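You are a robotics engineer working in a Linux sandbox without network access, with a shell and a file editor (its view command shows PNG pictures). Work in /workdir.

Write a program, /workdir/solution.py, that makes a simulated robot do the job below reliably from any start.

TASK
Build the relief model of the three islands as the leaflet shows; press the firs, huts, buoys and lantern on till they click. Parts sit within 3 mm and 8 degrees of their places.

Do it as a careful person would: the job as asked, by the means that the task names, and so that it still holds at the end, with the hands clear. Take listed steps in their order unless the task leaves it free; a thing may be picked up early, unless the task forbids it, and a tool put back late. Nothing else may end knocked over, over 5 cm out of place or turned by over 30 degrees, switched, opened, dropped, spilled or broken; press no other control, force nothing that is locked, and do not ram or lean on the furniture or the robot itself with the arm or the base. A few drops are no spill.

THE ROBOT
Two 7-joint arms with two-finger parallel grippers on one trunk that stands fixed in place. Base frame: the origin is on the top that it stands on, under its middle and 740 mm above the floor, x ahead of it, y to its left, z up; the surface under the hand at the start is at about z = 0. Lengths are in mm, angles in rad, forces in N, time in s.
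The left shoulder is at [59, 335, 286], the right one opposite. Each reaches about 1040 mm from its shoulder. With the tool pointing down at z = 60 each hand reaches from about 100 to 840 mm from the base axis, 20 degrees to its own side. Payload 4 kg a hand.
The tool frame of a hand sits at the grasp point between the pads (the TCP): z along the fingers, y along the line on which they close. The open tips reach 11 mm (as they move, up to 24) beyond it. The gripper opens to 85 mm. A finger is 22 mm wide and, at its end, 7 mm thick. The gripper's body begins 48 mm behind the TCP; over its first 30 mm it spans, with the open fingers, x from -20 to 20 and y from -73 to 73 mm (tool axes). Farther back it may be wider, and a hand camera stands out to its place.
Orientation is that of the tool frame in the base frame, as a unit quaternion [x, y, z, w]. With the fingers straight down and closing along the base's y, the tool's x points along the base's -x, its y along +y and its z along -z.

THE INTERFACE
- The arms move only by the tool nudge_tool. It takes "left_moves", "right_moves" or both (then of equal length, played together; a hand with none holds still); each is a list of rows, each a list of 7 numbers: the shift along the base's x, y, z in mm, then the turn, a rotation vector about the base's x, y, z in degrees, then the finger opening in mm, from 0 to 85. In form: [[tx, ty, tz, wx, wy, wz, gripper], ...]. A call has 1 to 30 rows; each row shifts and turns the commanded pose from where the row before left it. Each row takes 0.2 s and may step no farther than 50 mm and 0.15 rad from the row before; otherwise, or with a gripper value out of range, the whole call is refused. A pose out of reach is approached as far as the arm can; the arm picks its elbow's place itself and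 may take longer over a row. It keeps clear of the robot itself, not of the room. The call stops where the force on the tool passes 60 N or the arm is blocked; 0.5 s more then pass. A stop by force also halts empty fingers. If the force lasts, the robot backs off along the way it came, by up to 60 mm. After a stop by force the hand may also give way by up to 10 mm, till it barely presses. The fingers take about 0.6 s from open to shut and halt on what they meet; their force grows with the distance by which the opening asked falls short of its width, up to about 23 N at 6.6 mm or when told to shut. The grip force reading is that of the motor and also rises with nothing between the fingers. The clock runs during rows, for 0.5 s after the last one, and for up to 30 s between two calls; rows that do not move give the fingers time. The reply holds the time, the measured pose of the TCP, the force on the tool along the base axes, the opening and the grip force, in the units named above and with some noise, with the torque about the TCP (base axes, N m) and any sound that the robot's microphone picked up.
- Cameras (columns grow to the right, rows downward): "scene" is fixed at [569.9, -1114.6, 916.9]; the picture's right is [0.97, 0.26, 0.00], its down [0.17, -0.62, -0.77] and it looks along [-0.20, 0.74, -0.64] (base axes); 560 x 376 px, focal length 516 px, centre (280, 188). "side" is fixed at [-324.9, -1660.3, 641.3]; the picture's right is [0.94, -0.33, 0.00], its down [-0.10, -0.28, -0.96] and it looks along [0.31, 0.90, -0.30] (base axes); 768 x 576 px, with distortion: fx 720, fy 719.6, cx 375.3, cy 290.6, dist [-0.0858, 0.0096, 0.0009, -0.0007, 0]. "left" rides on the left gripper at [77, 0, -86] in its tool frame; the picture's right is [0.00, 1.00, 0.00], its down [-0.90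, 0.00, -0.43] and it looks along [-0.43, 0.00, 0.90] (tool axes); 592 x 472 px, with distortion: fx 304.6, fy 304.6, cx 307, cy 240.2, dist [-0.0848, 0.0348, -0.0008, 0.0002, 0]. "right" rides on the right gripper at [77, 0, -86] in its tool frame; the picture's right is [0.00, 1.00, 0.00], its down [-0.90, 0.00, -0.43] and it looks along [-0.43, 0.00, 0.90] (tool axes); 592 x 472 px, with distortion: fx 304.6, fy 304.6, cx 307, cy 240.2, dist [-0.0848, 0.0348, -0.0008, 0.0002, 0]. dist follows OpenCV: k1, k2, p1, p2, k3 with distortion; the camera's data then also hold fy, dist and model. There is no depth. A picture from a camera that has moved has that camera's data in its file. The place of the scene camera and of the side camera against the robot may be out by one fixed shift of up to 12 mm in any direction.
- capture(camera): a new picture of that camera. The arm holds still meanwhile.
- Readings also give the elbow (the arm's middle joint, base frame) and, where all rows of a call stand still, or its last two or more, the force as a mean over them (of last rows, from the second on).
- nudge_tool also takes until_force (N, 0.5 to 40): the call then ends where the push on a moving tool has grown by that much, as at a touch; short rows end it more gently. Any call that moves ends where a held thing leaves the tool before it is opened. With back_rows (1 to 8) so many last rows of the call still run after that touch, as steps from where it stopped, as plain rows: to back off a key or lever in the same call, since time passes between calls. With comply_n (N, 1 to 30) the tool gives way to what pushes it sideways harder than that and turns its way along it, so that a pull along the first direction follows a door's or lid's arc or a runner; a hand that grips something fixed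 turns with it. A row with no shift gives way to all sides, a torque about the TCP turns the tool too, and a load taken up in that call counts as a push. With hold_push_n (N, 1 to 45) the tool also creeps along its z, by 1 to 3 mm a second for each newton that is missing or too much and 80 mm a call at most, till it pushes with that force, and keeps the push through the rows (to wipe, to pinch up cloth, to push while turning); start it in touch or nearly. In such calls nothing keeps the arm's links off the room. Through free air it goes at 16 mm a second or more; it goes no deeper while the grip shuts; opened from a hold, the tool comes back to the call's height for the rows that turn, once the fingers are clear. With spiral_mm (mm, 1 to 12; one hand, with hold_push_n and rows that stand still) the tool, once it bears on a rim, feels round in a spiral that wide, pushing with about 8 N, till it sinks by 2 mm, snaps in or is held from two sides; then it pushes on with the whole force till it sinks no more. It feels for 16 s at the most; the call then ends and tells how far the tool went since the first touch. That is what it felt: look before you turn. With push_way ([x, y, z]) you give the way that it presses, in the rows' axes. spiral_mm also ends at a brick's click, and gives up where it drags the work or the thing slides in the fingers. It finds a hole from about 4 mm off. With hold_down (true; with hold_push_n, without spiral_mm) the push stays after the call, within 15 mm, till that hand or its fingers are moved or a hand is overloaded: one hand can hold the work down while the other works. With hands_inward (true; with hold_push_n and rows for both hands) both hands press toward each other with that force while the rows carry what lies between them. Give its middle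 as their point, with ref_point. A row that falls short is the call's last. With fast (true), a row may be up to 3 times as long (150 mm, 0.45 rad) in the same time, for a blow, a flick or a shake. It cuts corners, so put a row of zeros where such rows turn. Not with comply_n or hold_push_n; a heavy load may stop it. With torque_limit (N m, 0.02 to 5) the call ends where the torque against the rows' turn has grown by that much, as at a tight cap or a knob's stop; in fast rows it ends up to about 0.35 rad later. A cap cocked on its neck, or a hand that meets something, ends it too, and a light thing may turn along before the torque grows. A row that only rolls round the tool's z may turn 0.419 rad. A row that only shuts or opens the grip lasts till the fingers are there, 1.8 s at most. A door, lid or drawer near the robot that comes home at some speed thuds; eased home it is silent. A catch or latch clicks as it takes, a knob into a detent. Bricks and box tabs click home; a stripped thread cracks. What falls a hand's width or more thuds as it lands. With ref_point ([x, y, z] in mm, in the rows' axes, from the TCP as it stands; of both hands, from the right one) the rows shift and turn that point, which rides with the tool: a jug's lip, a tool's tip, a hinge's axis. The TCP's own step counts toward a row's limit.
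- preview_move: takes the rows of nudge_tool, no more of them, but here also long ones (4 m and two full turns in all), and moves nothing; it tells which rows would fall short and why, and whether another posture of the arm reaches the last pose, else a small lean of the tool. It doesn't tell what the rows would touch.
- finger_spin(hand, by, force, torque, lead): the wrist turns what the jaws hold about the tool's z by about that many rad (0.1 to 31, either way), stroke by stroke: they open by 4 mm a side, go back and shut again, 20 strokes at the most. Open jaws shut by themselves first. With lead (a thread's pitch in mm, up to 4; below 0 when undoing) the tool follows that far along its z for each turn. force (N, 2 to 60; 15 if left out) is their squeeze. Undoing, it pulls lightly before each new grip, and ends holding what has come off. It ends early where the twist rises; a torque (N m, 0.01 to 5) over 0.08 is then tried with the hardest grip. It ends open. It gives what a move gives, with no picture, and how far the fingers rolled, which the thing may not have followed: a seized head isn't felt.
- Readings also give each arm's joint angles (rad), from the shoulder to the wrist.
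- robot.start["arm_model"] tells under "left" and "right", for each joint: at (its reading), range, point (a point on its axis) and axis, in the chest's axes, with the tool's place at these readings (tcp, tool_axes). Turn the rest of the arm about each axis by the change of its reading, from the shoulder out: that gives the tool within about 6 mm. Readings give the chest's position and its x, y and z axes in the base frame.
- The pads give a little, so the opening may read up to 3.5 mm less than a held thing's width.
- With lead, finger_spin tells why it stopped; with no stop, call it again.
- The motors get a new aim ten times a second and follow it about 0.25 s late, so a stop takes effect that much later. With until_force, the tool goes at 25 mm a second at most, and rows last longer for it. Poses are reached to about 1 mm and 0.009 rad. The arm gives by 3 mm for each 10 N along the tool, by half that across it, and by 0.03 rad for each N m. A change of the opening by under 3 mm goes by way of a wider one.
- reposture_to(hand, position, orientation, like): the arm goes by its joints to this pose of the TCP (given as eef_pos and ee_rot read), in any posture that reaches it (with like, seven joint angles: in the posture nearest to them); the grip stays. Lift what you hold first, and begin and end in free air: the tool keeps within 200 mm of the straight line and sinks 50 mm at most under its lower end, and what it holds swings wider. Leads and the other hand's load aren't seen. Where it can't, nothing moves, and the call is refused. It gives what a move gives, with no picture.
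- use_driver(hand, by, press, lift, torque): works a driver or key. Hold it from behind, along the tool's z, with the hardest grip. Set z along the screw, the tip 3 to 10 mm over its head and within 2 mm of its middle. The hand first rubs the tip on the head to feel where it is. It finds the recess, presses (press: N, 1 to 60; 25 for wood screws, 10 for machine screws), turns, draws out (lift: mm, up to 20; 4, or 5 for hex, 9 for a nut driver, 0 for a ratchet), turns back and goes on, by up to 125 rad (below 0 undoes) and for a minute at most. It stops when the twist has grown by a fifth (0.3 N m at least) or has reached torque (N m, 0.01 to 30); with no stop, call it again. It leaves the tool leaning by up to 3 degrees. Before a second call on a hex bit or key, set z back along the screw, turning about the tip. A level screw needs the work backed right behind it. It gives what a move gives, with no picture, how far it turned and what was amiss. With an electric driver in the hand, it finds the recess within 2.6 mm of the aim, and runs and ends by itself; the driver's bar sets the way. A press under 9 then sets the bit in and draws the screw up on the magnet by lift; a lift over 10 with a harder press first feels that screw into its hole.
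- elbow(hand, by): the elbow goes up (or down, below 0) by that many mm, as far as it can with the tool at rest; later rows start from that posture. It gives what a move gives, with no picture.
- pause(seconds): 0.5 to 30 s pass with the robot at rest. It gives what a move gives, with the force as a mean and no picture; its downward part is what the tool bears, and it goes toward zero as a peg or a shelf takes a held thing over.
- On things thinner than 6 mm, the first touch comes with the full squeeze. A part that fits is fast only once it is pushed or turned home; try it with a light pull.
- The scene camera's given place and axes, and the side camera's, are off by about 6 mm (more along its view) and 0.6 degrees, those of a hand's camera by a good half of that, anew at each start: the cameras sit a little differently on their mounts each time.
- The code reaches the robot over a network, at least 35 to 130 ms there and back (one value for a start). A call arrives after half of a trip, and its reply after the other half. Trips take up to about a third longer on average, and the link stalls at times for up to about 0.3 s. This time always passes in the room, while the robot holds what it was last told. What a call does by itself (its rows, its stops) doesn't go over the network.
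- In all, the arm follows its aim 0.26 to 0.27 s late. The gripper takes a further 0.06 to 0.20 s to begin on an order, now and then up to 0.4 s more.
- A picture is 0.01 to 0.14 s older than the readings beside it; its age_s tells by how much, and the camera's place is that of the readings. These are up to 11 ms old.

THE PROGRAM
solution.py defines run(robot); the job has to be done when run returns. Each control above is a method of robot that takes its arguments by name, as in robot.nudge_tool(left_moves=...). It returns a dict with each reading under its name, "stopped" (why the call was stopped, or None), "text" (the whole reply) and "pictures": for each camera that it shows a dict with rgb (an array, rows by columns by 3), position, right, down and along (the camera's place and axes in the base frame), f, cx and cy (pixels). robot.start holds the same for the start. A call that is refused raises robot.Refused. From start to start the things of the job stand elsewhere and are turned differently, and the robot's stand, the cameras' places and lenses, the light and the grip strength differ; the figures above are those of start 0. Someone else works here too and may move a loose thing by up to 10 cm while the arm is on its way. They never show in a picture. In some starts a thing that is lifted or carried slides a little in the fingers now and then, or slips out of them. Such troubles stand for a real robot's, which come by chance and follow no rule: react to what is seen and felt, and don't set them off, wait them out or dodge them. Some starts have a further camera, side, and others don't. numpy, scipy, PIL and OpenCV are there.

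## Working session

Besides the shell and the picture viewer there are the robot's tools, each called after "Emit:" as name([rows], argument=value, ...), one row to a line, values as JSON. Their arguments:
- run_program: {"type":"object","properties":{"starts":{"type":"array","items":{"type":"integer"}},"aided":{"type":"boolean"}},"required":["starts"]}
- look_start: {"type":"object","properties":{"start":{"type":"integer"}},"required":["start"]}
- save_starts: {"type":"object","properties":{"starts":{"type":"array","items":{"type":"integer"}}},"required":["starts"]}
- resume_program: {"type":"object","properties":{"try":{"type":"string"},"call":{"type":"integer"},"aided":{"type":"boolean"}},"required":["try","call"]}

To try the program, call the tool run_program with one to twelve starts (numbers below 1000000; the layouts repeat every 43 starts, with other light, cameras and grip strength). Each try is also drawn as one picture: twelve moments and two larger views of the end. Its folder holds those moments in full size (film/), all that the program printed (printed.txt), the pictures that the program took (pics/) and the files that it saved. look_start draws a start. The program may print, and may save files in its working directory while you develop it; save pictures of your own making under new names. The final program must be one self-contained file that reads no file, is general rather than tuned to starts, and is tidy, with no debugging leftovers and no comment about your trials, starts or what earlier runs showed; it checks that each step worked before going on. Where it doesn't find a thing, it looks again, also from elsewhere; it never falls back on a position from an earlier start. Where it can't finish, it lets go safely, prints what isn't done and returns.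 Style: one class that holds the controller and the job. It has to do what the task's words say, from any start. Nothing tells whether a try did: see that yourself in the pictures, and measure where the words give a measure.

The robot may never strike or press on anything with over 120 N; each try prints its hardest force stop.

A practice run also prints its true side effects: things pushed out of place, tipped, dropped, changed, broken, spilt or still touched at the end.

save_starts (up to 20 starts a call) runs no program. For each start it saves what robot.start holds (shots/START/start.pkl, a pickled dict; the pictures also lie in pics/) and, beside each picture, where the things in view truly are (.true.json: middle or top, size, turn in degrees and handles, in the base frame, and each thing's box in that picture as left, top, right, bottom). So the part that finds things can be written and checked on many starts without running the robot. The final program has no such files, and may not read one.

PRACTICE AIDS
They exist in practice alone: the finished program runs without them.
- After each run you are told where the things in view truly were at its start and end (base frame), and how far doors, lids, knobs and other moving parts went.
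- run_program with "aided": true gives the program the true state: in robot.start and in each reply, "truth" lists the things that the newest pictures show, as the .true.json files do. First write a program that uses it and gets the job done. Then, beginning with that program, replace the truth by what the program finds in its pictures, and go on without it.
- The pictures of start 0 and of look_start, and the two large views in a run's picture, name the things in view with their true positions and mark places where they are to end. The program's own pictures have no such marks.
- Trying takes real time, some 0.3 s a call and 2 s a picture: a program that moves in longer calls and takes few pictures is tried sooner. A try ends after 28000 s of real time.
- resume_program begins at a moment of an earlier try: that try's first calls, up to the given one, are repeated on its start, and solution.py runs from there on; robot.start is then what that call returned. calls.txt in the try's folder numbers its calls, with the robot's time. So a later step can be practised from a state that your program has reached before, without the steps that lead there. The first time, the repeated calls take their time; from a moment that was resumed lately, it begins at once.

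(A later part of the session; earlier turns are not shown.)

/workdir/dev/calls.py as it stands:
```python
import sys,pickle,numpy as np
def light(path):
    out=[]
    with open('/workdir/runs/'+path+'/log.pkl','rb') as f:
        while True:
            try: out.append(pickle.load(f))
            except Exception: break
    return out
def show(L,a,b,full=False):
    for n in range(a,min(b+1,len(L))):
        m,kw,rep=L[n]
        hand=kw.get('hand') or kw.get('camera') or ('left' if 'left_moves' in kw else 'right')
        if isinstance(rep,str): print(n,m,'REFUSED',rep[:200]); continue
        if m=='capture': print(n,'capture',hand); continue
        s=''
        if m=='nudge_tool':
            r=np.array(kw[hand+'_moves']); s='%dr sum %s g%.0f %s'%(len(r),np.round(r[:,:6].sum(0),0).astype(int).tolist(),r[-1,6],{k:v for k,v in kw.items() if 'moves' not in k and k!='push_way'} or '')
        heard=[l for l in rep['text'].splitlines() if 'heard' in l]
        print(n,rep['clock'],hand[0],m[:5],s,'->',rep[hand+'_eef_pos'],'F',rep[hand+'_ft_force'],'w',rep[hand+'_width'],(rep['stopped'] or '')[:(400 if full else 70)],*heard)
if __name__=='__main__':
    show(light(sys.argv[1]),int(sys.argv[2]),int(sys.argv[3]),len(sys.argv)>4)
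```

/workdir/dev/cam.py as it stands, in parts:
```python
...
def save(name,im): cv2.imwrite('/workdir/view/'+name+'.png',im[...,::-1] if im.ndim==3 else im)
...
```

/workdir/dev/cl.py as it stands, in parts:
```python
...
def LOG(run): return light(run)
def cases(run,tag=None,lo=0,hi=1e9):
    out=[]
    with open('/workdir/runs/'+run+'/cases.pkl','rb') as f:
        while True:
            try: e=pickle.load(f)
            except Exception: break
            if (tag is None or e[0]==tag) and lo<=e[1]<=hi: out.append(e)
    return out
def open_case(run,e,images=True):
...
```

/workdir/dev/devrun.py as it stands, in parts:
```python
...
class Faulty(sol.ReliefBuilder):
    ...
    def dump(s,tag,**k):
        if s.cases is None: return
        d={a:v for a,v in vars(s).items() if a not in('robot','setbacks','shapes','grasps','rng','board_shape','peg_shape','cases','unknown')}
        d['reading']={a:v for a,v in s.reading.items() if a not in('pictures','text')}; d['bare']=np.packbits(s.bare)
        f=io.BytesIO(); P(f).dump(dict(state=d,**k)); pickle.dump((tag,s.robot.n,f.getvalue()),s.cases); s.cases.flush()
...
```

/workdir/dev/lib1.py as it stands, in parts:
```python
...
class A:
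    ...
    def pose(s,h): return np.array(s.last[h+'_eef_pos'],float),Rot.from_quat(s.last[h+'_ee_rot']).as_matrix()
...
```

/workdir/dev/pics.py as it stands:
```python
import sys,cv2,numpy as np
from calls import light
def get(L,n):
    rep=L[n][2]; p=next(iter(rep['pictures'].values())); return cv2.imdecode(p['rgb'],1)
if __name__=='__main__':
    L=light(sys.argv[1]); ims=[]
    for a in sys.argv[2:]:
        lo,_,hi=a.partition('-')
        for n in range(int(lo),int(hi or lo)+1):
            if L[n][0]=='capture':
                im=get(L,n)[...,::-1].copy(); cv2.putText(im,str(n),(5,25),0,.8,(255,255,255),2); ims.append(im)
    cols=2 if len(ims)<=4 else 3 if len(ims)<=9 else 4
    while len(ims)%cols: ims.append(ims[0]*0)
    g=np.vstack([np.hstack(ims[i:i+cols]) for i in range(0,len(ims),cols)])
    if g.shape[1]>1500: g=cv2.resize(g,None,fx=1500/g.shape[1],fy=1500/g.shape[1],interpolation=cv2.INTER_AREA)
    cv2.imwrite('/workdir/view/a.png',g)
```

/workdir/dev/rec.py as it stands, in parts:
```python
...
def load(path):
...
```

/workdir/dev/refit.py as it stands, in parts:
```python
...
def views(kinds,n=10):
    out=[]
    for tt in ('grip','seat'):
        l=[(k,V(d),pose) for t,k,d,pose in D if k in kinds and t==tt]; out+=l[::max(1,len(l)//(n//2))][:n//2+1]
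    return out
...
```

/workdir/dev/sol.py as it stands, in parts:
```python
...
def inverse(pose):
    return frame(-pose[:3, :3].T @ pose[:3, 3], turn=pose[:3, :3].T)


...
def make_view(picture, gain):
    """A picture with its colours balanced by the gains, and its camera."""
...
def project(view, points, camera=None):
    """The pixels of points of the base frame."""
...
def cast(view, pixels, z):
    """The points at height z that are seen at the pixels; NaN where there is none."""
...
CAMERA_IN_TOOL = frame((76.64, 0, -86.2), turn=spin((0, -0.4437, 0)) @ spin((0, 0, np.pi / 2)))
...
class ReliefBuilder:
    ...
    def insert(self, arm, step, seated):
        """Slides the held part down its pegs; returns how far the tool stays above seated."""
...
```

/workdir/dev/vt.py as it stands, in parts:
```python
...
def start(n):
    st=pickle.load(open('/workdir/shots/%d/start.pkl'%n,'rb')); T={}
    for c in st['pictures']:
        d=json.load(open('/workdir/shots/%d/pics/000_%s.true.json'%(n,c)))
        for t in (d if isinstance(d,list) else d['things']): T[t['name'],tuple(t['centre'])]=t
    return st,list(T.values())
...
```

Emit:
run_program(starts=[62,66,25,27,28,29,30,31,32,33,59,69])

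```text
start 62: the program ran to its end; ended at 919 s after 426 calls; force stops 0; side effects: none; picture: runs/021_start62/film.png
truly, at the start (base frame, mm): blue sea board middle [258.0, -513.0, 52.0], turned -165.0 degrees; long sand layer middle [139.0, -845.0, 6.0], turned -173.0 degrees; long meadow layer middle [466.0, -570.0, 6.0], turned -98.0 degrees; long forest layer middle [322.0, -260.0, 6.0], turned -64.0 degrees; long hilltop layer middle [191.0, -277.0, 6.0], turned -165.0 degrees; round sand layer middle [66.0, -157.0, 6.0], turned -43.0 degrees; round meadow layer middle [228.0, -985.0, 6.0], turned 151.0 degrees; round rock layer middle [465.0, -755.0, 6.0], turned -54.0 degrees; oval sand layer middle [472.0, -370.0, 6.0], turned -101.0 degrees; oval meadow layer middle [478.0, -893.0, 6.0], turned 137.0 degrees; lighthouse tower middle [114.0, -747.0, 22.0], turned -42.0 degrees; orange model boat middle [629.0, -234.0, 10.0], turned 5.0 degrees; purple model boat middle [458.0, -125.0, 10.0], turned -71.0 degrees; model fir middle [207.0, -696.0, 19.0], turned 108.0 degrees; model fir middle [214.0, -348.0, 19.0], turned 177.0 degrees; model fir middle [377.0, -815.0, 19.0], turned -115.0 degrees
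truly, at the end (base frame, mm): blue sea board middle [257.0, -514.0, 52.0], turned -165.0 degrees; long sand layer middle [307.0, -549.0, 24.0], turned -154.0 degrees; long meadow layer middle [306.0, -549.0, 35.0], turned -155.0 degrees; long forest layer middle [321.0, -542.0, 46.0], turned -155.0 degrees; long hilltop layer middle [322.0, -541.0, 57.0], turned -154.0 degrees; round sand layer middle [169.0, -525.0, 24.0], turned -103.0 degrees; round meadow layer middle [169.0, -527.0, 35.0], turned -103.0 degrees; round rock layer middle [169.0, -528.0, 46.0], turned -102.0 degrees; oval sand layer middle [309.0, -448.0, 24.0], turned -172.0 degrees; oval meadow layer middle [309.0, -448.0, 35.0], turned -173.0 degrees; lighthouse tower middle [167.0, -536.0, 73.0], turned 38.0 degrees; orange model boat middle [212.0, -458.0, 28.0], turned -152.0 degrees; purple model boat middle [182.0, -607.0, 28.0], turned 7.0 degrees; model fir middle [264.0, -569.0, 59.0], turned 178.0 degrees; model fir middle [306.0, -549.0, 82.0], turned -32.0 degrees; model fir middle [338.0, -534.0, 82.0], turned -152.0 degrees
1 setbacks; The model is built. real 1119 cpu 96

start 66: the program ran to its end; ended at 1119 s after 484 calls; force stops 0; side effects: none; picture: runs/021_start66/film.png
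truly, at the start (base frame, mm): blue sea board middle [332.0, -420.0, 52.0], turned -90.0 degrees; long sand layer middle [136.0, -676.0, 6.0], turned -176.0 degrees; long meadow layer middle [489.0, -407.0, 6.0], turned -90.0 degrees; long forest layer middle [305.0, -193.0, 6.0], turned -15.0 degrees; long hilltop layer middle [415.0, -149.0, 6.0], turned 159.0 degrees; round sand layer middle [176.0, -263.0, 6.0], turned -69.0 degrees; round meadow layer middle [230.0, -782.0, 6.0], turned -150.0 degrees; round rock layer middle [178.0, -465.0, 6.0], turned -105.0 degrees; oval sand layer middle [484.0, -260.0, 6.0], turned -91.0 degrees; oval meadow layer middle [582.0, -740.0, 6.0], turned 86.0 degrees; lighthouse tower middle [519.0, -702.0, 22.0], turned -111.0 degrees; orange model boat middle [546.0, -160.0, 10.0], turned 90.0 degrees; purple model boat middle [275.0, -48.0, 10.0], turned -25.0 degrees; model fir middle [368.0, -644.0, 19.0], turned 94.0 degrees; model fir middle [159.0, -23.0, 19.0], turned 4.0 degrees; model fir middle [326.0, -644.0, 19.0], turned 49.0 degrees
truly, at the end (base frame, mm): blue sea board middle [332.0, -419.0, 52.0], turned -90.0 degrees; long sand layer middle [379.0, -382.0, 24.0], turned -80.0 degrees; long meadow layer middle [379.0, -383.0, 35.0], turned -80.0 degrees; long forest layer middle [376.0, -365.0, 46.0], turned -80.0 degrees; long hilltop layer middle [376.0, -365.0, 57.0], turned -80.0 degrees; round sand layer middle [320.0, -507.0, 24.0], turned -28.0 degrees; round meadow layer middle [321.0, -508.0, 35.0], turned -28.0 degrees; round rock layer middle [321.0, -508.0, 46.0], turned -28.0 degrees; oval sand layer middle [282.0, -351.0, 24.0], turned -98.0 degrees; oval meadow layer middle [282.0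, -352.0, 35.0], turned -98.0 degrees; lighthouse tower middle [329.0, -512.0, 73.0], turned -91.0 degrees; orange model boat middle [266.0, -448.0, 28.0], turned -78.0 degrees; purple model boat middle [402.0, -517.0, 28.0], turned 82.0 degrees; model fir middle [379.0, -383.0, 82.0], turned 169.0 degrees; model fir middle [373.0, -347.0, 82.0], turned 43.0 degrees; model fir middle [387.0, -428.0, 59.0], turned 132.0 degrees
2 setbacks; The model is built. real 1256 cpu 131

start 25: the program ran to its end; ended at 911 s after 414 calls; force stops 0; side effects: none; picture: runs/021_start25/film.png
truly, at the start (base frame, mm): blue sea board middle [338.0, -26.0, 52.0], turned -88.0 degrees; long sand layer middle [212.0, -425.0, 6.0], turned 162.0 degrees; long meadow layer middle [498.0, -15.0, 6.0], turned -91.0 degrees; long forest layer middle [458.0, 383.0, 6.0], turned 145.0 degrees; long hilltop layer middle [252.0, 413.0, 6.0], turned -12.0 degrees; round sand layer middle [118.0, 154.0, 6.0], turned -66.0 degrees; round meadow layer middle [119.0, -190.0, 6.0], turned 51.0 degrees; round rock layer middle [500.0, -309.0, 6.0], turned 20.0 degrees; oval sand layer middle [494.0, 144.0, 6.0], turned -84.0 degrees; oval meadow layer middle [507.0, -418.0, 6.0], turned -25.0 degrees; lighthouse tower middle [298.0, -244.0, 22.0], turned 34.0 degrees; orange model boat middle [411.0, 261.0, 10.0], turned -37.0 degrees; purple model boat middle [178.0, -81.0, 10.0], turned 156.0 degrees; model fir middle [382.0, -333.0, 19.0], turned 7.0 degrees; model fir middle [339.0, 158.0, 19.0], turned -130.0 degrees; model fir middle [342.0, -329.0, 19.0], turned 166.0 degrees
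truly, at the end (base frame, mm): blue sea board middle [338.0, -26.0, 52.0], turned -88.0 degrees; long sand layer middle [384.0, 13.0, 24.0], turned -78.0 degrees; long meadow layer middle [384.0, 12.0, 35.0], turned -78.0 degrees; long forest layer middle [381.0, 29.0, 46.0], turned -78.0 degrees; long hilltop layer middle [380.0, 30.0, 57.0], turned -78.0 degrees; round sand layer middle [330.0, -115.0, 24.0], turned -26.0 degrees; round meadow layer middle [331.0, -115.0, 35.0], turned -26.0 degrees; round rock layer middle [331.0, -115.0, 46.0], turned -25.0 degrees; oval sand layer middle [286.0, 39.0, 24.0], turned -96.0 degrees; oval meadow layer middle [286.0, 39.0, 35.0], turned -96.0 degrees; lighthouse tower middle [339.0, -119.0, 73.0], turned -166.0 degrees; orange model boat middle [274.0, -58.0, 28.0], turned -76.0 degrees; purple model boat middle [412.0, -121.0, 28.0], turned 84.0 degrees; model fir middle [376.0, 48.0, 82.0], turned 164.0 degrees; model fir middle [384.0, 13.0, 82.0], turned -134.0 degrees; model fir middle [394.0, -32.0, 59.0], turned -105.0 degrees
0 setbacks; The model is built. real 1121 cpu 86

start 27: the program ran to its end; ended at 1072 s after 476 calls; force stops 0; side effects: none; picture: runs/021_start27/film.png
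truly, at the start (base frame, mm): blue sea board middle [337.0, -23.0, 52.0], turned -88.0 degrees; long sand layer middle [380.0, -452.0, 6.0], turned 5.0 degrees; long meadow layer middle [482.0, -24.0, 6.0], turned -88.0 degrees; long forest layer middle [147.0, 171.0, 6.0], turned 73.0 degrees; long hilltop layer middle [398.0, 198.0, 6.0], turned -30.0 degrees; round sand layer middle [230.0, 280.0, 6.0], turned -96.0 degrees; round meadow layer middle [316.0, -249.0, 6.0], turned -91.0 degrees; round rock layer middle [140.0, -36.0, 6.0], turned -125.0 degrees; oval sand layer middle [482.0, 140.0, 6.0], turned -94.0 degrees; oval meadow layer middle [231.0, -287.0, 6.0], turned 86.0 degrees; lighthouse tower middle [200.0, -167.0, 22.0], turned -125.0 degrees; orange model boat middle [327.0, 295.0, 10.0], turned 92.0 degrees; purple model boat middle [233.0, 167.0, 10.0], turned -64.0 degrees; model fir middle [134.0, -391.0, 19.0], turned -8.0 degrees; model fir middle [141.0, 367.0, 19.0], turned 109.0 degrees; model fir middle [388.0, -272.0, 19.0], turned -66.0 degrees
truly, at the end (base frame, mm): blue sea board middle [337.0, -23.0, 52.0], turned -88.0 degrees; long sand layer middle [383.0, 16.0, 24.0], turned -78.0 degrees; long meadow layer middle [383.0, 16.0, 35.0], turned -78.0 degrees; long forest layer middle [380.0, 32.0, 46.0], turned -78.0 degrees; long hilltop layer middle [380.0, 34.0, 57.0], turned -78.0 degrees; round sand layer middle [328.0, -111.0, 24.0], turned -26.0 degrees; round meadow layer middle [329.0, -112.0, 35.0], turned -26.0 degrees; round rock layer middle [330.0, -112.0, 46.0], turned -26.0 degrees; oval sand layer middle [285.0, 43.0, 24.0], turned -96.0 degrees; oval meadow layer middle [286.0, 43.0, 35.0], turned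 -96.0 degrees; lighthouse tower middle [338.0, -116.0, 73.0], turned 14.0 degrees; orange model boat middle [273.0, -53.0, 28.0], turned -76.0 degrees; purple model boat middle [411.0, -119.0, 28.0], turned 85.0 degrees; model fir middle [383.0, 16.0, 82.0], turned -81.0 degrees; model fir middle [376.0, 51.0, 82.0], turned -32.0 degrees; model fir middle [393.0, -29.0, 59.0], turned -21.0 degrees
2 setbacks; The model is built. real 1298 cpu 96

start 28: the program ran to its end; ended at 1060 s after 478 calls; force stops 0; side effects: none; picture: runs/021_start28/film.png
truly, at the start (base frame, mm): blue sea board middle [282.0, 30.0, 52.0], turned -90.0 degrees; long sand layer middle [190.0, -233.0, 6.0], turned -94.0 degrees; long meadow layer middle [429.0, 26.0, 6.0], turned -90.0 degrees; long forest layer middle [136.0, 22.0, 6.0], turned -105.0 degrees; long hilltop layer middle [209.0, 361.0, 6.0], turned 112.0 degrees; round sand layer middle [34.0, 144.0, 6.0], turned 52.0 degrees; round meadow layer middle [267.0, -225.0, 6.0], turned -91.0 degrees; round rock layer middle [357.0, -161.0, 6.0], turned 82.0 degrees; oval sand layer middle [370.0, 244.0, 6.0], turned -91.0 degrees; oval meadow layer middle [435.0, -169.0, 6.0], turned 72.0 degrees; lighthouse tower middle [302.0, -308.0, 22.0], turned -136.0 degrees; orange model boat middle [407.0, 400.0, 10.0], turned 63.0 degrees; purple model boat middle [197.0, 281.0, 10.0], turned 24.0 degrees; model fir middle [414.0, -347.0, 19.0], turned 79.0 degrees; model fir middle [116.0, 517.0, 19.0], turned -91.0 degrees; model fir middle [358.0, -298.0, 19.0], turned 149.0 degrees
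truly, at the end (base frame, mm): blue sea board middle [282.0, 29.0, 52.0], turned -90.0 degrees; long sand layer middle [329.0, 67.0, 24.0], turned -80.0 degrees; long meadow layer middle [329.0, 67.0, 35.0], turned -80.0 degrees; long forest layer middle [327.0, 83.0, 46.0], turned -80.0 degrees; long hilltop layer middle [326.0, 84.0, 57.0], turned -80.0 degrees; round sand layer middle [270.0, -58.0, 24.0], turned -28.0 degrees; round meadow layer middle [271.0, -59.0, 35.0], turned -27.0 degrees; round rock layer middle [272.0, -59.0, 46.0], turned -28.0 degrees; oval sand layer middle [232.0, 97.0, 24.0], turned -98.0 degrees; oval meadow layer middle [233.0, 97.0, 35.0], turned -98.0 degrees; lighthouse tower middle [280.0, -63.0, 73.0], turned 24.0 degrees; orange model boat middle [217.0, 0.0, 28.0], turned -78.0 degrees; purple model boat middle [353.0, -68.0, 28.0], turned 82.0 degrees; model fir middle [329.0, 66.0, 82.0], turned 45.0 degrees; model fir middle [323.0, 102.0, 82.0], turned 53.0 degrees; model fir middle [337.0, 21.0, 59.0], turned -175.0 degrees
1 setbacks; The model is built. real 1258 cpu 86

start 29: the program ran to its end; ended at 1097 s after 482 calls; force stops 0; side effects: none; picture: runs/021_start29/film.png
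truly, at the start (base frame, mm): blue sea board middle [315.0, -11.0, 52.0], turned -89.0 degrees; long sand layer middle [525.0, -366.0, 6.0], turned 57.0 degrees; long meadow layer middle [455.0, -24.0, 6.0], turned -90.0 degrees; long forest layer middle [143.0, 101.0, 6.0], turned 167.0 degrees; long hilltop layer middle [295.0, 280.0, 6.0], turned 47.0 degrees; round sand layer middle [179.0, 239.0, 6.0], turned -129.0 degrees; round meadow layer middle [378.0, -341.0, 6.0], turned 98.0 degrees; round rock layer middle [123.0, -60.0, 6.0], turned -34.0 degrees; oval sand layer middle [472.0, 139.0, 6.0], turned -103.0 degrees; oval meadow layer middle [392.0, -219.0, 6.0], turned -125.0 degrees; lighthouse tower middle [277.0, -393.0, 22.0], turned -150.0 degrees; orange model boat middle [302.0, 182.0, 10.0], turned 127.0 degrees; purple model boat middle [489.0, 419.0, 10.0], turned -79.0 degrees; model fir middle [280.0, -185.0, 19.0], turned 52.0 degrees; model fir middle [390.0, 211.0, 19.0], turned -38.0 degrees; model fir middle [142.0, -124.0, 19.0], turned -112.0 degrees
truly, at the end (base frame, mm): blue sea board middle [313.0, -10.0, 52.0], turned -90.0 degrees; long sand layer middle [360.0, 28.0, 24.0], turned -79.0 degrees; long meadow layer middle [360.0, 27.0, 35.0], turned -80.0 degrees; long forest layer middle [357.0, 44.0, 46.0], turned -80.0 degrees; long hilltop layer middle [357.0, 45.0, 57.0], turned -79.0 degrees; round sand layer middle [302.0, -98.0, 24.0], turned -27.0 degrees; round meadow layer middle [303.0, -98.0, 35.0], turned -26.0 degrees; round rock layer middle [303.0, -98.0, 46.0], turned -27.0 degrees; oval sand layer middle [263.0, 58.0, 24.0], turned -98.0 degrees; oval meadow layer middle [263.0, 57.0, 35.0], turned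 -98.0 degrees; lighthouse tower middle [312.0, -103.0, 73.0], turned 12.0 degrees; orange model boat middle [248.0, -40.0, 28.0], turned -78.0 degrees; purple model boat middle [384.0, -107.0, 28.0], turned 83.0 degrees; model fir middle [368.0, -18.0, 59.0], turned 80.0 degrees; model fir middle [360.0, 28.0, 82.0], turned -22.0 degrees; model fir middle [353.0, 63.0, 82.0], turned 37.0 degrees
1 setbacks; The model is built. real 1233 cpu 120

start 30: the program ran to its end; ended at 1171 s after 501 calls; force stops 0; side effects: none; picture: runs/021_start30/film.png
truly, at the start (base frame, mm): blue sea board middle [325.0, -311.0, 52.0], turned -90.0 degrees; long sand layer middle [96.0, -512.0, 6.0], turned 56.0 degrees; long meadow layer middle [469.0, -369.0, 6.0], turned -92.0 degrees; long forest layer middle [179.0, -105.0, 6.0], turned 110.0 degrees; long hilltop layer middle [388.0, -25.0, 6.0], turned 142.0 degrees; round sand layer middle [291.0, -101.0, 6.0], turned -83.0 degrees; round meadow layer middle [248.0, -796.0, 6.0], turned 131.0 degrees; round rock layer middle [420.0, -557.0, 6.0], turned 60.0 degrees; oval sand layer middle [482.0, -178.0, 6.0], turned -92.0 degrees; oval meadow layer middle [511.0, -632.0, 6.0], turned -91.0 degrees; lighthouse tower middle [240.0, -604.0, 22.0], turned -15.0 degrees; orange model boat middle [112.0, 4.0, 10.0], turned 157.0 degrees; purple model boat middle [544.0, -25.0, 10.0], turned -36.0 degrees; model fir middle [155.0, -374.0, 19.0], turned 127.0 degrees; model fir middle [467.0, -82.0, 19.0], turned -160.0 degrees; model fir middle [291.0, -522.0, 19.0], turned -155.0 degrees
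truly, at the end (base frame, mm): blue sea board middle [325.0, -311.0, 52.0], turned -90.0 degrees; long sand layer middle [372.0, -274.0, 24.0], turned -80.0 degrees; long meadow layer middle [373.0, -275.0, 35.0], turned -80.0 degrees; long forest layer middle [370.0, -258.0, 46.0], turned -80.0 degrees; long hilltop layer middle [369.0, -256.0, 57.0], turned -80.0 degrees; round sand layer middle [314.0, -400.0, 24.0], turned -28.0 degrees; round meadow layer middle [314.0, -400.0, 35.0], turned -28.0 degrees; round rock layer middle [315.0, -401.0, 46.0], turned -28.0 degrees; oval sand layer middle [275.0, -244.0, 24.0], turned -98.0 degrees; oval meadow layer middle [276.0, -244.0, 35.0], turned -98.0 degrees; lighthouse tower middle [323.0, -405.0, 73.0], turned 57.0 degrees; orange model boat middle [260.0, -341.0, 28.0], turned -78.0 degrees; purple model boat middle [396.0, -410.0, 28.0], turned 82.0 degrees; model fir middle [373.0, -275.0, 82.0], turned 75.0 degrees; model fir middle [366.0, -239.0, 82.0], turned 97.0 degrees; model fir middle [381.0, -320.0, 59.0], turned -91.0 degrees
4 setbacks; The model is built. real 1307 cpu 118

start 31: the program ran to its end; ended at 1052 s after 457 calls; force stops 0; side effects: none; picture: runs/021_start31/film.png
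truly, at the start (base frame, mm): blue sea board middle [269.0, -52.0, 52.0], turned 3.0 degrees; long sand layer middle [234.0, -321.0, 6.0], turned -176.0 degrees; long meadow layer middle [499.0, -31.0, 6.0], turned -91.0 degrees; long forest layer middle [140.0, 137.0, 6.0], turned -24.0 degrees; long hilltop layer middle [242.0, 248.0, 6.0], turned -27.0 degrees; round sand layer middle [289.0, 353.0, 6.0], turned -169.0 degrees; round meadow layer middle [573.0, -315.0, 6.0], turned -80.0 degrees; round rock layer middle [402.0, -477.0, 6.0], turned -128.0 degrees; oval sand layer middle [472.0, 152.0, 6.0], turned -71.0 degrees; oval meadow layer middle [490.0, -187.0, 6.0], turned -73.0 degrees; lighthouse tower middle [371.0, -211.0, 22.0], turned 153.0 degrees; orange model boat middle [323.0, 255.0, 10.0], turned 73.0 degrees; purple model boat middle [52.0, 110.0, 10.0], turned -107.0 degrees; model fir middle [186.0, -187.0, 19.0], turned 21.0 degrees; model fir middle [229.0, 88.0, 19.0], turned -35.0 degrees; model fir middle [444.0, -283.0, 19.0], turned 57.0 degrees
truly, at the end (base frame, mm): blue sea board middle [270.0, -51.0, 52.0], turned 3.0 degrees; long sand layer middle [229.0, -6.0, 24.0], turned 13.0 degrees; long meadow layer middle [231.0, -6.0, 35.0], turned 13.0 degrees; long forest layer middle [214.0, -9.0, 46.0], turned 13.0 degrees; long hilltop layer middle [213.0, -9.0, 57.0], turned 13.0 degrees; round sand layer middle [358.0, -59.0, 24.0], turned 64.0 degrees; round meadow layer middle [359.0, -58.0, 35.0], turned 65.0 degrees; round rock layer middle [359.0, -57.0, 46.0], turned 65.0 degrees; oval sand layer middle [204.0, -104.0, 24.0], turned -5.0 degrees; oval meadow layer middle [205.0, -104.0, 35.0], turned -5.0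 degrees; lighthouse tower middle [363.0, -49.0, 73.0], turned -1.0 degrees; orange model boat middle [302.0, -116.0, 28.0], turned 15.0 degrees; purple model boat middle [364.0, 23.0, 28.0], turned 175.0 degrees; model fir middle [231.0, -6.0, 82.0], turned 34.0 degrees; model fir middle [276.0, 5.0, 59.0], turned -4.0 degrees; model fir middle [196.0, -13.0, 82.0], turned 93.0 degrees
2 setbacks; The model is built. real 1201 cpu 107

start 32: the program ran to its end; ended at 871 s after 411 calls; force stops 0; side effects: none; picture: runs/021_start32/film.png
truly, at the start (base frame, mm): blue sea board middle [332.0, -120.0, 52.0], turned -90.0 degrees; long sand layer middle [227.0, -380.0, 6.0], turned -85.0 degrees; long meadow layer middle [477.0, -126.0, 6.0], turned -90.0 degrees; long forest layer middle [379.0, 127.0, 6.0], turned 90.0 degrees; long hilltop layer middle [140.0, -51.0, 6.0], turned 29.0 degrees; round sand layer middle [483.0, 233.0, 6.0], turned 92.0 degrees; round meadow layer middle [339.0, -325.0, 6.0], turned -99.0 degrees; round rock layer middle [453.0, -491.0, 6.0], turned -116.0 degrees; oval sand layer middle [492.0, 63.0, 6.0], turned -97.0 degrees; oval meadow layer middle [464.0, -289.0, 6.0], turned -88.0 degrees; lighthouse tower middle [439.0, -394.0, 22.0], turned 122.0 degrees; orange model boat middle [241.0, 162.0, 10.0], turned 59.0 degrees; purple model boat middle [332.0, 285.0, 10.0], turned -146.0 degrees; model fir middle [91.0, -208.0, 19.0], turned -56.0 degrees; model fir middle [89.0, 125.0, 19.0], turned -50.0 degrees; model fir middle [344.0, -429.0, 19.0], turned 18.0 degrees
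truly, at the end (base frame, mm): blue sea board middle [331.0, -120.0, 52.0], turned -90.0 degrees; long sand layer middle [378.0, -81.0, 24.0], turned -80.0 degrees; long meadow layer middle [378.0, -82.0, 35.0], turned -80.0 degrees; long forest layer middle [375.0, -65.0, 46.0], turned -79.0 degrees; long hilltop layer middle [375.0, -65.0, 57.0], turned -80.0 degrees; round sand layer middle [319.0, -207.0, 24.0], turned -28.0 degrees; round meadow layer middle [320.0, -208.0, 35.0], turned -27.0 degrees; round rock layer middle [321.0, -209.0, 46.0], turned -27.0 degrees; oval sand layer middle [281.0, -52.0, 24.0], turned -98.0 degrees; oval meadow layer middle [281.0, -53.0, 35.0], turned -98.0 degrees; lighthouse tower middle [329.0, -213.0, 73.0], turned -53.0 degrees; orange model boat middle [265.0, -149.0, 28.0], turned -78.0 degrees; purple model boat middle [401.0, -217.0, 28.0], turned 83.0 degrees; model fir middle [378.0, -83.0, 82.0], turned -2.0 degrees; model fir middle [371.0, -47.0, 82.0], turned 44.0 degrees; model fir middle [386.0, -128.0, 59.0], turned 102.0 degrees
1 setbacks; The model is built. real 1095 cpu 79

start 33: the program ran to its end; ended at 1368 s after 447 calls; force stops 0; side effects: none; picture: runs/021_start33/film.png
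truly, at the start (base frame, mm): blue sea board middle [334.0, 85.0, 52.0], turned -90.0 degrees; long sand layer middle [260.0, -310.0, 6.0], turned 175.0 degrees; long meadow layer middle [484.0, 84.0, 6.0], turned -86.0 degrees; long forest layer middle [468.0, 368.0, 6.0], turned -176.0 degrees; long hilltop layer middle [492.0, 465.0, 6.0], turned -173.0 degrees; round sand layer middle [209.0, 359.0, 6.0], turned 78.0 degrees; round meadow layer middle [331.0, -206.0, 6.0], turned -56.0 degrees; round rock layer middle [140.0, -185.0, 6.0], turned 161.0 degrees; oval sand layer middle [484.0, 240.0, 6.0], turned -91.0 degrees; oval meadow layer middle [470.0, -69.0, 6.0], turned -100.0 degrees; lighthouse tower middle [302.0, -102.0, 22.0], turned -71.0 degrees; orange model boat middle [365.0, 388.0, 10.0], turned -4.0 degrees; purple model boat middle [353.0, 447.0, 10.0], turned 138.0 degrees; model fir middle [82.0, 14.0, 19.0], turned 149.0 degrees; model fir middle [140.0, 244.0, 19.0], turned 159.0 degrees; model fir middle [449.0, -170.0, 19.0], turned 167.0 degrees
truly, at the end (base frame, mm): blue sea board middle [333.0, 85.0, 52.0], turned -90.0 degrees; long sand layer middle [381.0, 123.0, 24.0], turned -80.0 degrees; long meadow layer middle [381.0, 122.0, 35.0], turned -80.0 degrees; long forest layer middle [378.0, 139.0, 46.0], turned -80.0 degrees; long hilltop layer middle [377.0, 140.0, 57.0], turned -80.0 degrees; round sand layer middle [322.0, -3.0, 24.0], turned -28.0 degrees; round meadow layer middle [322.0, -3.0, 35.0], turned -28.0 degrees; round rock layer middle [323.0, -3.0, 46.0], turned -28.0 degrees; oval sand layer middle [284.0, 153.0, 24.0], turned -98.0 degrees; oval meadow layer middle [284.0, 152.0, 35.0], turned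 -98.0 degrees; lighthouse tower middle [331.0, -8.0, 73.0], turned -37.0 degrees; orange model boat middle [268.0, 56.0, 28.0], turned -78.0 degrees; purple model boat middle [403.0, -13.0, 28.0], turned 82.0 degrees; model fir middle [82.0, 14.0, 19.0], turned 149.0 degrees; model fir middle [381.0, 122.0, 82.0], turned 48.0 degrees; model fir middle [389.0, 77.0, 59.0], turned -116.0 degrees
15 setbacks; Not done: fir. real 8125 cpu 7007

start 59: the program ran to its end; ended at 1062 s after 466 calls; force stops 0; side effects: none; picture: runs/021_start59/film.png
truly, at the start (base frame, mm): blue sea board middle [335.0, 11.0, 52.0], turned -90.0 degrees; long sand layer middle [179.0, -253.0, 6.0], turned -109.0 degrees; long meadow layer middle [488.0, 40.0, 6.0], turned -83.0 degrees; long forest layer middle [340.0, 200.0, 6.0], turned 178.0 degrees; long hilltop layer middle [404.0, 323.0, 6.0], turned -79.0 degrees; round sand layer middle [265.0, 335.0, 6.0], turned -38.0 degrees; round meadow layer middle [160.0, -10.0, 6.0], turned 19.0 degrees; round rock layer middle [390.0, -236.0, 6.0], turned -151.0 degrees; oval sand layer middle [476.0, 200.0, 6.0], turned -92.0 degrees; oval meadow layer middle [323.0, -332.0, 6.0], turned 125.0 degrees; lighthouse tower middle [412.0, -332.0, 22.0], turned 7.0 degrees; orange model boat middle [124.0, 121.0, 10.0], turned -177.0 degrees; purple model boat middle [198.0, 149.0, 10.0], turned -19.0 degrees; model fir middle [179.0, -105.0, 19.0], turned -74.0 degrees; model fir middle [543.0, 263.0, 19.0], turned 153.0 degrees; model fir middle [497.0, -165.0, 19.0], turned -94.0 degrees
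truly, at the end (base frame, mm): blue sea board middle [335.0, 11.0, 52.0], turned -90.0 degrees; long sand layer middle [383.0, 49.0, 24.0], turned -80.0 degrees; long meadow layer middle [382.0, 48.0, 35.0], turned -80.0 degrees; long forest layer middle [380.0, 65.0, 46.0], turned -80.0 degrees; long hilltop layer middle [379.0, 66.0, 57.0], turned -80.0 degrees; round sand layer middle [324.0, -77.0, 24.0], turned -28.0 degrees; round meadow layer middle [324.0, -77.0, 35.0], turned -28.0 degrees; round rock layer middle [325.0, -78.0, 46.0], turned -28.0 degrees; oval sand layer middle [286.0, 79.0, 24.0], turned -98.0 degrees; oval meadow layer middle [285.0, 78.0, 35.0], turned -98.0 degrees; lighthouse tower middle [333.0, -82.0, 73.0], turned -149.0 degrees; orange model boat middle [270.0, -18.0, 28.0], turned -78.0 degrees; purple model boat middle [405.0, -87.0, 28.0], turned 82.0 degrees; model fir middle [391.0, 3.0, 59.0], turned -39.0 degrees; model fir middle [376.0, 84.0, 82.0], turned -109.0 degrees; model fir middle [383.0, 48.0, 82.0], turned -78.0 degrees
1 setbacks; The model is built. real 1292 cpu 115

start 69: the program ran to its end; ended at 1050 s after 495 calls; force stops 0; side effects: none; picture: runs/021_start69/film.png
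truly, at the start (base frame, mm): blue sea board middle [308.0, -323.0, 52.0], turned -90.0 degrees; long sand layer middle [147.0, -718.0, 6.0], turned 147.0 degrees; long meadow layer middle [480.0, -320.0, 6.0], turned -77.0 degrees; long forest layer middle [87.0, -186.0, 6.0], turned 104.0 degrees; long hilltop layer middle [381.0, -131.0, 6.0], turned 30.0 degrees; round sand layer middle [235.0, -81.0, 6.0], turned -94.0 degrees; round meadow layer middle [339.0, -550.0, 6.0], turned -117.0 degrees; round rock layer middle [207.0, -510.0, 6.0], turned -152.0 degrees; oval sand layer middle [485.0, -166.0, 6.0], turned -77.0 degrees; oval meadow layer middle [498.0, -463.0, 6.0], turned -79.0 degrees; lighthouse tower middle [441.0, -475.0, 22.0], turned 173.0 degrees; orange model boat middle [239.0, 15.0, 10.0], turned -34.0 degrees; purple model boat middle [363.0, 37.0, 10.0], turned -144.0 degrees; model fir middle [136.0, -493.0, 19.0], turned -136.0 degrees; model fir middle [73.0, 44.0, 19.0], turned -33.0 degrees; model fir middle [113.0, -393.0, 19.0], turned 46.0 degrees
truly, at the end (base frame, mm): blue sea board middle [306.0, -328.0, 52.0], turned -90.0 degrees; long sand layer middle [353.0, -289.0, 24.0], turned -80.0 degrees; long meadow layer middle [354.0, -291.0, 35.0], turned -80.0 degrees; long forest layer middle [351.0, -274.0, 46.0], turned -81.0 degrees; long hilltop layer middle [351.0, -273.0, 57.0], turned -80.0 degrees; round sand layer middle [294.0, -415.0, 24.0], turned -28.0 degrees; round meadow layer middle [294.0, -416.0, 35.0], turned -29.0 degrees; round rock layer middle [296.0, -416.0, 46.0], turned -28.0 degrees; oval sand layer middle [257.0, -259.0, 24.0], turned -98.0 degrees; oval meadow layer middle [257.0,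 -260.0, 35.0], turned -98.0 degrees; lighthouse tower middle [304.0, -420.0, 73.0], turned -35.0 degrees; orange model boat middle [241.0, -356.0, 28.0], turned -79.0 degrees; purple model boat middle [376.0, -426.0, 28.0], turned 82.0 degrees; model fir middle [362.0, -336.0, 59.0], turned 25.0 degrees; model fir middle [348.0, -255.0, 82.0], turned 151.0 degrees; model fir middle [354.0, -291.0, 82.0], turned 5.0 degrees
2 setbacks; The model is built. real 1254 cpu 90
```

```bash
cd /workdir/dev; grep -H Setback ../runs/021_*/trace.txt | sed 's/.*021_start//; s/trace.txt:Setback://' | cut -c1-110; grep -A45 "STEP fir" ../runs/021_start33/trace.txt | tail -48 | cut -c1-140 | grep -vE "board|feel|low |grip" | head -30
```

```text
27/ the long sand left the fingers. 88.9 33
27/ the fingers did not close on the round sand. 187.8 82
28/ the fingers met something beside the oval sand. 135.4 54
29/ the fingers did not close on the round rock. 434.5 189
30/ the fingers met something beside the oval sand. 135.7 53
30/ the round meadow left the fingers. 375.1 155
30/ the round meadow left the fingers. 404.6 167
30/ the board is not where it was. 976.0 411
31/ the long meadow left the fingers. 281.1 101
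31/ the round meadow left the fingers. 399.3 154
32/ the fingers did not close on the oval meadow. 240.5 102
33/ the fingers met something beside the oval meadow. 240.8 103
33/ no hand can take the fir. 590.2 266
33/ no hand can take the fir. 635.7 273
33/ no hand can take the fir. 669.1 276
33/ no hand can take the fir. 702.5 279
33/ no hand can take the fir. 741.5 284
33/ no hand can take the fir. 774.9 287
33/ no hand can take the fir. 808.3 290
33/ no hand can take the fir. 841.8 293
33/ no hand can take the fir. 875.2 296
33/ no hand can take the fir. 914.1 301
33/ no hand can take the fir. 947.5 304
33/ no hand can take the fir. 981.0 307
33/ no hand can take the fir. 1014.4 310
33/ no hand can take the fir. 1047.8 313
59/ the fir left the fingers. 690.6 301
62/ the left camera could not be calibrated. 138.3 59
66/ the long sand left the fingers. 85.8 33
66/ the round sand left the fingers. 360.9 131
69/ the fingers did not close on the long meadow. 262.7 107
69/ the long forest left the fingers. 489.0 229
    seen 0.94 1.00 [-0.1  0.3  0.6]
    STEP fir 590.20 266
Setback: no hand can take the fir. 590.2 266
Setback: no hand can take the fir. 635.7 273
Setback: no hand can take the fir. 669.1 276
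Setback: no hand can take the fir. 702.5 279
Setback: no hand can take the fir. 741.5 284
Setback: no hand can take the fir. 774.9 287
Setback: no hand can take the fir. 808.3 290
Setback: no hand can take the fir. 841.8 293
Setback: no hand can take the fir. 875.2 296
Setback: no hand can take the fir. 914.1 301
Setback: no hand can take the fir. 947.5 304
Setback: no hand can take the fir. 981.0 307
Setback: no hand can take the fir. 1014.4 310
Setback: no hand can take the fir. 1047.8 313
    STEP hut 1080.30 314
    confirm 0.83 1.00 [ 1.1 -0.4  0. ] 0.78
    plan left True 0.59 [ 0.  0. 26.] 0.00 0.00 [330.7 260.2  13.4] 0.95
    pick [ 0.2 -0.4  0.3] -1.20
    seen 0.87 1.00 [0.  0.1 0.8]
    STEP hut 1116.80 333
    confirm 0.86 1.00 [-0.8  0.3  0. ] 0.76
    plan left True 1.40 [ 1.8  0.  27.2] 7.00 7.00 [ 473.3 -266.6   13.4] 0.95
    pick [-0.4 -0.1  0. ] -0.40
    seen 0.87 1.00 [-0.   0.2  1.1]
    confirm 0.93 1.00 [ 0.2 -0.1  0. ] 0.91
    plan left True 3.95 [-1.9  0.  27.6] 7.00 7.00 [311.1 342.9  12.3] 0.95
    pick [ 0.2  0.2 -0. ] -0.20
```

```bash
cd /workdir/dev; python3 calls.py 021_start33 266 284 | cut -c1-130; python3 pics.py 021_start33 267-284
```

```text
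266 590.2 l nudge 9r sum [0, 0, 10, 0, 0, 0] g37 {'until_force': 10} -> [376.8, 116.3, 169.4] F [0.0, -0.9, 0.2] w 36.8 
267 621.6 l nudge 2r sum [0, 0, 0, 0, 0, 0] g85  -> [376.7, 116.5, 169.2] F [1.1, 0.3, 0.0] w 84.9 
268 624.3 l repos  -> [90.1, 25.5, 227.3] F [-0.8, -0.7, -0.2] w 84.9 
269 capture left
270 626.8 l repos  -> [91.0, -20.4, 338.9] F [0.2, 0.3, 0.6] w 84.9 
271 633.8 l repos  -> [70.1, -21.8, 339.0] F [0.6, 0.8, 0.8] w 84.9 
272 635.7 l repos  -> [69.7, 13.8, 227.9] F [-0.2, -1.2, 0.0] w 84.9 
273 capture left
274 668.1 l nudge 9r sum [0, 0, 10, 0, 0, 0] g85 {'until_force': 10} -> [69.2, 13.7, 238.0] F [-0.2, 0.1, -0.3] w 84.9 
275 669.1 l repos  -> [68.7, 14.0, 227.1] F [1.1, 0.0, -0.9] w 84.9 
276 capture left
277 701.6 l nudge 9r sum [0, 0, 10, 0, 0, 0] g85 {'until_force': 10} -> [68.5, 13.5, 236.8] F [-0.1, -0.5, 0.4] w 84.9 
278 702.5 l repos  -> [68.2, 14.2, 227.4] F [0.0, 0.2, 0.1] w 84.9 
279 capture left
280 735.0 l nudge 9r sum [0, 0, 10, 0, 0, 0] g85 {'until_force': 10} -> [68.7, 13.2, 237.3] F [0.5, 0.3, 0.5] w 84.9 
281 738.1 l repos  -> [331.5, 83.9, 286.7] F [-0.6, 0.3, -0.3] w 84.9 
282 capture left
283 741.5 l repos  -> [68.2, 14.1, 227.6] F [-0.6, 0.7, 0.5] w 84.9 
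284 capture left
```

View /workdir/view/a.png

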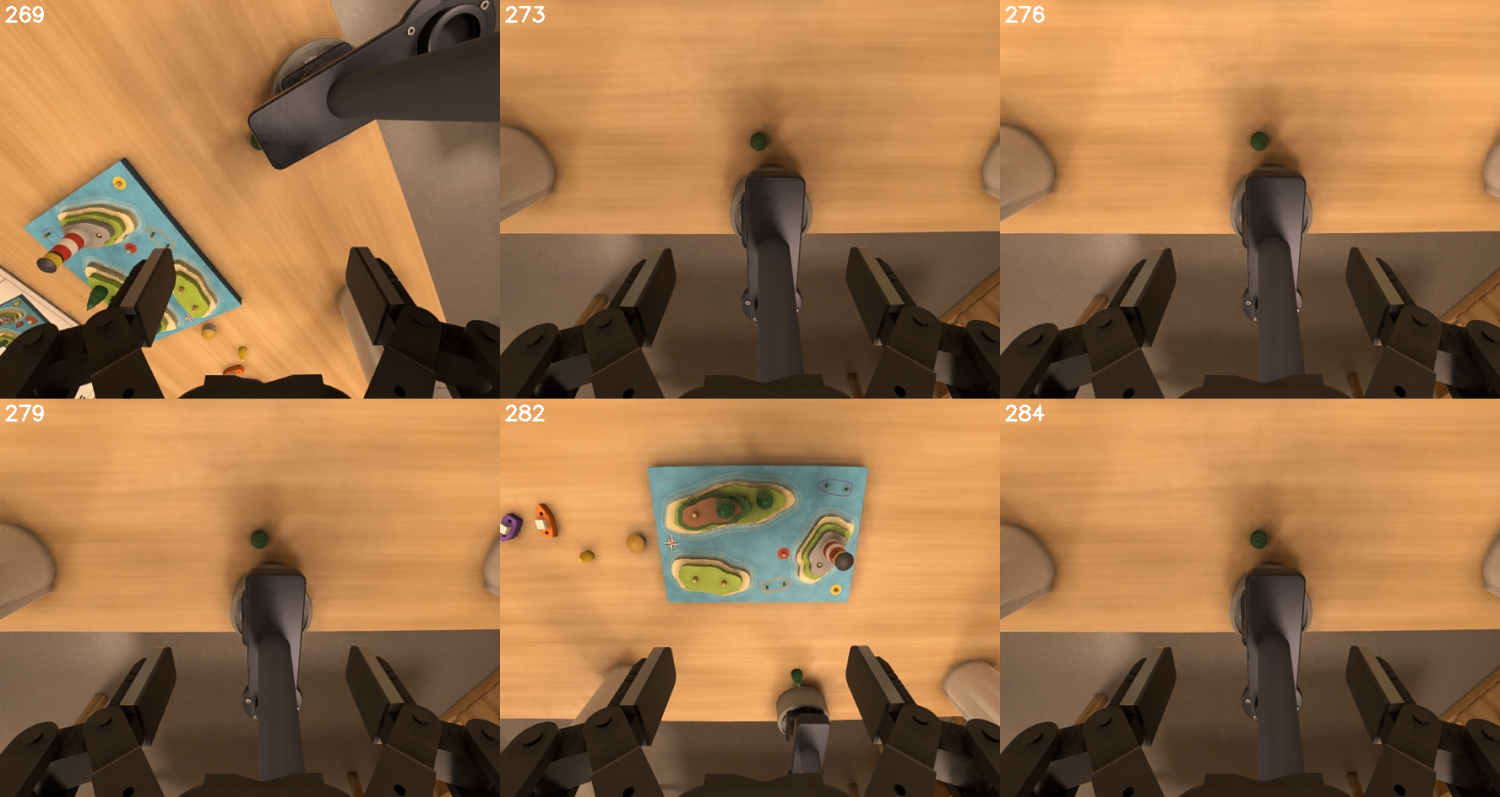

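```bash
cd /workdir/dev; cat > w10.py <<'E'
from cl import *
run='021_start33'
ims=[]
for n in (269,273,282):
    b,d=open_case(run,cases(run,'stock',n,n)[0]) if cases(run,'stock',n,n) else (None,None)
    if d is None:
        pic=dict(LOG(run)[n][2]['pictures']['left']); pic['rgb']=cv2.imdecode(pic['rgb'],1); v=make_view(pic,np.ones(3)); v.pose=v.pose@inverse(CAMERA_IN_TOOL)@mount
    else: v=d.views[0]; mount=b.arms[1].mount
    pickle.dump((v.pose,v.focal,v.centre,v.lens),open('v%d.pkl'%n,'wb'))
    c=project(v,np.array([20.,0,60])).astype(int); x0=int(np.clip(c[0]-110,0,592-220)); y0=int(np.clip(c[1]-110,0,472-220)); print(n,x0,y0,v.pose[:3,3])
    im=np.clip(v.image[y0:y0+220,x0:x0+220]*1.6,0,255).astype(np.uint8); ims.append(cv2.resize(im,None,fx=2.5,fy=2.5,interpolation=cv2.INTER_CUBIC))
save('a',np.hstack(ims))
E
python3 w10.py
```

```text
269 255 17 [ 51.48 -44.49 316.34]
273 210 136 [149.21  15.19 316.68]
282 250 252 [410.76  84.8  376.12]
```

View /workdir/view/a.png

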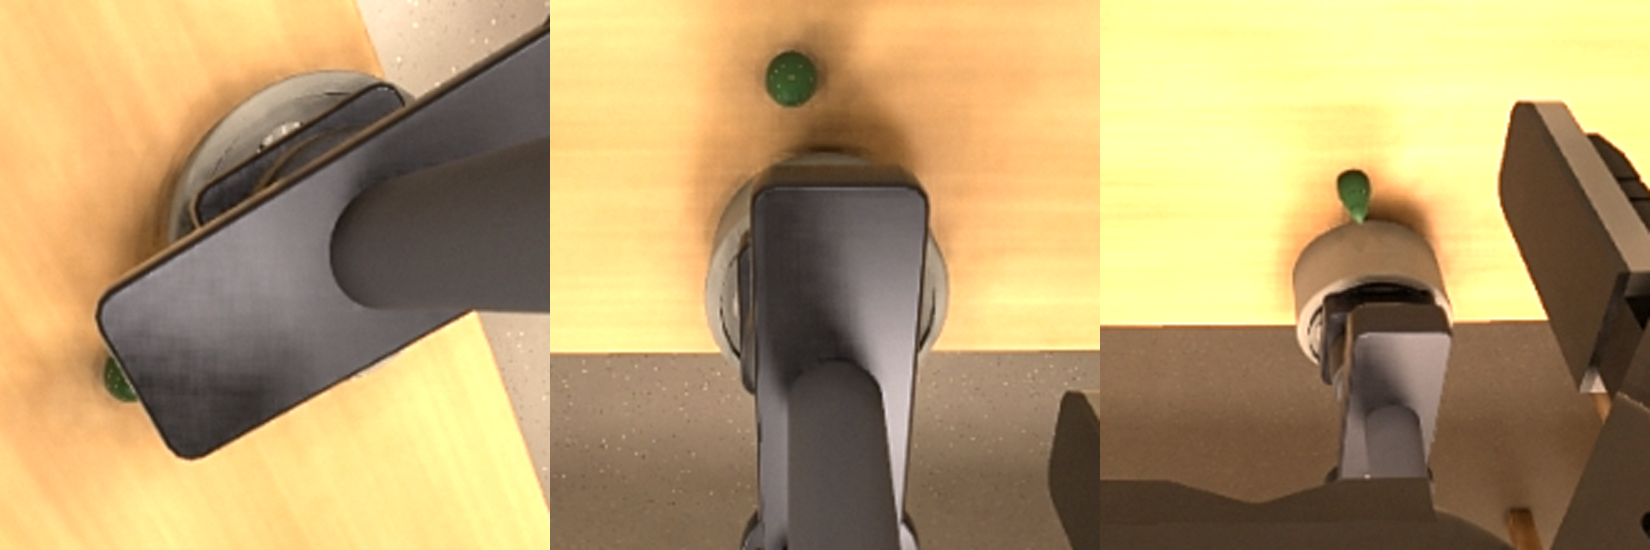

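View /workdir/runs/021_start33/film/11_1368s.png

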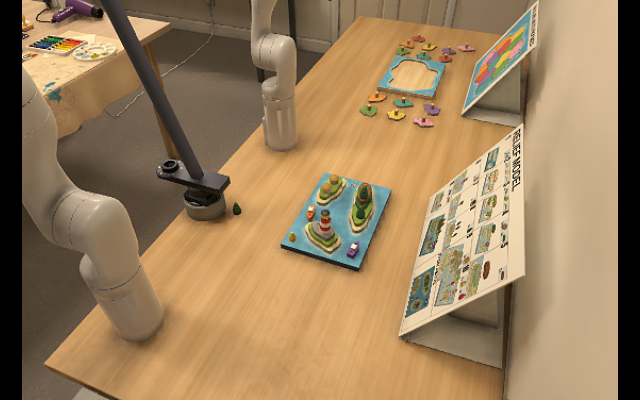

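```bash
cd /workdir/dev; cat > w11.py <<'E'
from cl import *
from scipy.optimize import least_squares
V={}
for n,(x0,y0) in {269:(255,17),273:(210,136),282:(250,252)}.items():
    p,f,c,l=pickle.load(open('v%d.pkl'%n,'rb')); V[n]=(Record(pose=p,focal=f,centre=c,lens=l),np.array([x0,y0]))
def tri(obs):
    r=least_squares(lambda X:np.concatenate([project(V[n][0],X)-(V[n][1]+np.array(p)/2.5) for n,p in obs.items()]),[50,0,100.]); print(r.x.round(1),np.abs(r.fun).max().round(1))
tri({269:(92,305),273:(202,187),282:(255,333)}); tri({269:(180,468),273:(380,187),282:(352,333)})
tri({273:(205,166),282:(250,305)})
tri({269:(332,270),273:(287,360),282:(297,405)})
tri({273:(280,152),282:(270,220)})
for n,p in ((273,(157,280)),(273,(398,280)),(269,(340,72)),(269,(170,215))):
    print([cast(V[n][0],V[n][1]+np.array(p)/2.5,z).round() for z in (0,25,45)])
E
python3 w11.py
```

```text
[65.7  2.7 77.6] 29.0
[ 77.9  -4.1 134.8] 27.5
[73.8 24.6 91.5] 0.9
[ 12.7  -2.4 108.2] 2.1
[50.2 -3.3  2.7] 0.2
[array([-13.,  52.,   0.]), array([-0., 49., 25.]), array([10., 47., 45.])]
[array([-13., -61.,   0.]), array([ -0., -55.,  25.]), array([ 10., -50.,  45.])]
[array([-39., -42.,   0.]), array([-32., -42.,  25.]), array([-26., -43.,  45.])]
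[array([ 38., -30.,   0.]), array([ 39., -31.,  25.]), array([ 40., -32.,  45.])]
```

```bash
cd /workdir/dev; cat >> w11.py <<'E'
print()
tri({269:(180,468),273:(202,187),282:(255,333)}); tri({269:(92,305),273:(380,187),282:(352,333)})
E
python3 w11.py | tail -2; python3 - <<'E'
import sys; sys.path.insert(0,'/workdir/dev')
from cl import *
# which parts lie nearest to the post and to the arm bases, over all layouts
rows=[]
for n in range(43):
    st,T=start(n)
    for x in T:
        if 'board' in x['name']: continue
        c=np.array(x['centre'][:2]); rows.append((np.linalg.norm(c),n,x['name'],c))
for r in sorted(rows,key=lambda r:r[0])[:14]: print(r)
E
```

```text
[ 73.  25. 109.] 1.5
[ 72.  -26.4 108.1] 1.3
(np.float64(83.18653737234169), 33, 'model fir', array([82., 14.]))
(np.float64(85.23496934944014), 26, 'model fir', array([73., 44.]))
(np.float64(95.2732911156112), 41, 'long forest layer', array([86., 41.]))
(np.float64(100.71742649611338), 3, 'long forest layer', array([100., -12.]))
(np.float64(101.21264743103995), 10, 'model fir', array([80., 62.]))
(np.float64(112.0714058089752), 30, 'orange model boat', array([112.,   4.]))
(np.float64(117.61377470347595), 22, 'model fir', array([117.,  12.]))
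(np.float64(121.1486689980538), 10, 'orange model boat', array([121.,  -6.]))
(np.float64(121.67168939404104), 31, 'purple model boat', array([ 52., 110.]))
(np.float64(124.34226956268733), 40, 'long hilltop layer', array([ 65., 106.]))
(np.float64(128.00390619039717), 24, 'lighthouse tower', array([103., -76.]))
(np.float64(131.0953851209111), 17, 'round sand layer', array([131.,  -5.]))
(np.float64(131.79529581893277), 17, 'purple model boat', array([87., 99.]))
(np.float64(135.85654198455074), 7, 'purple model boat', array([  36., -131.]))
```

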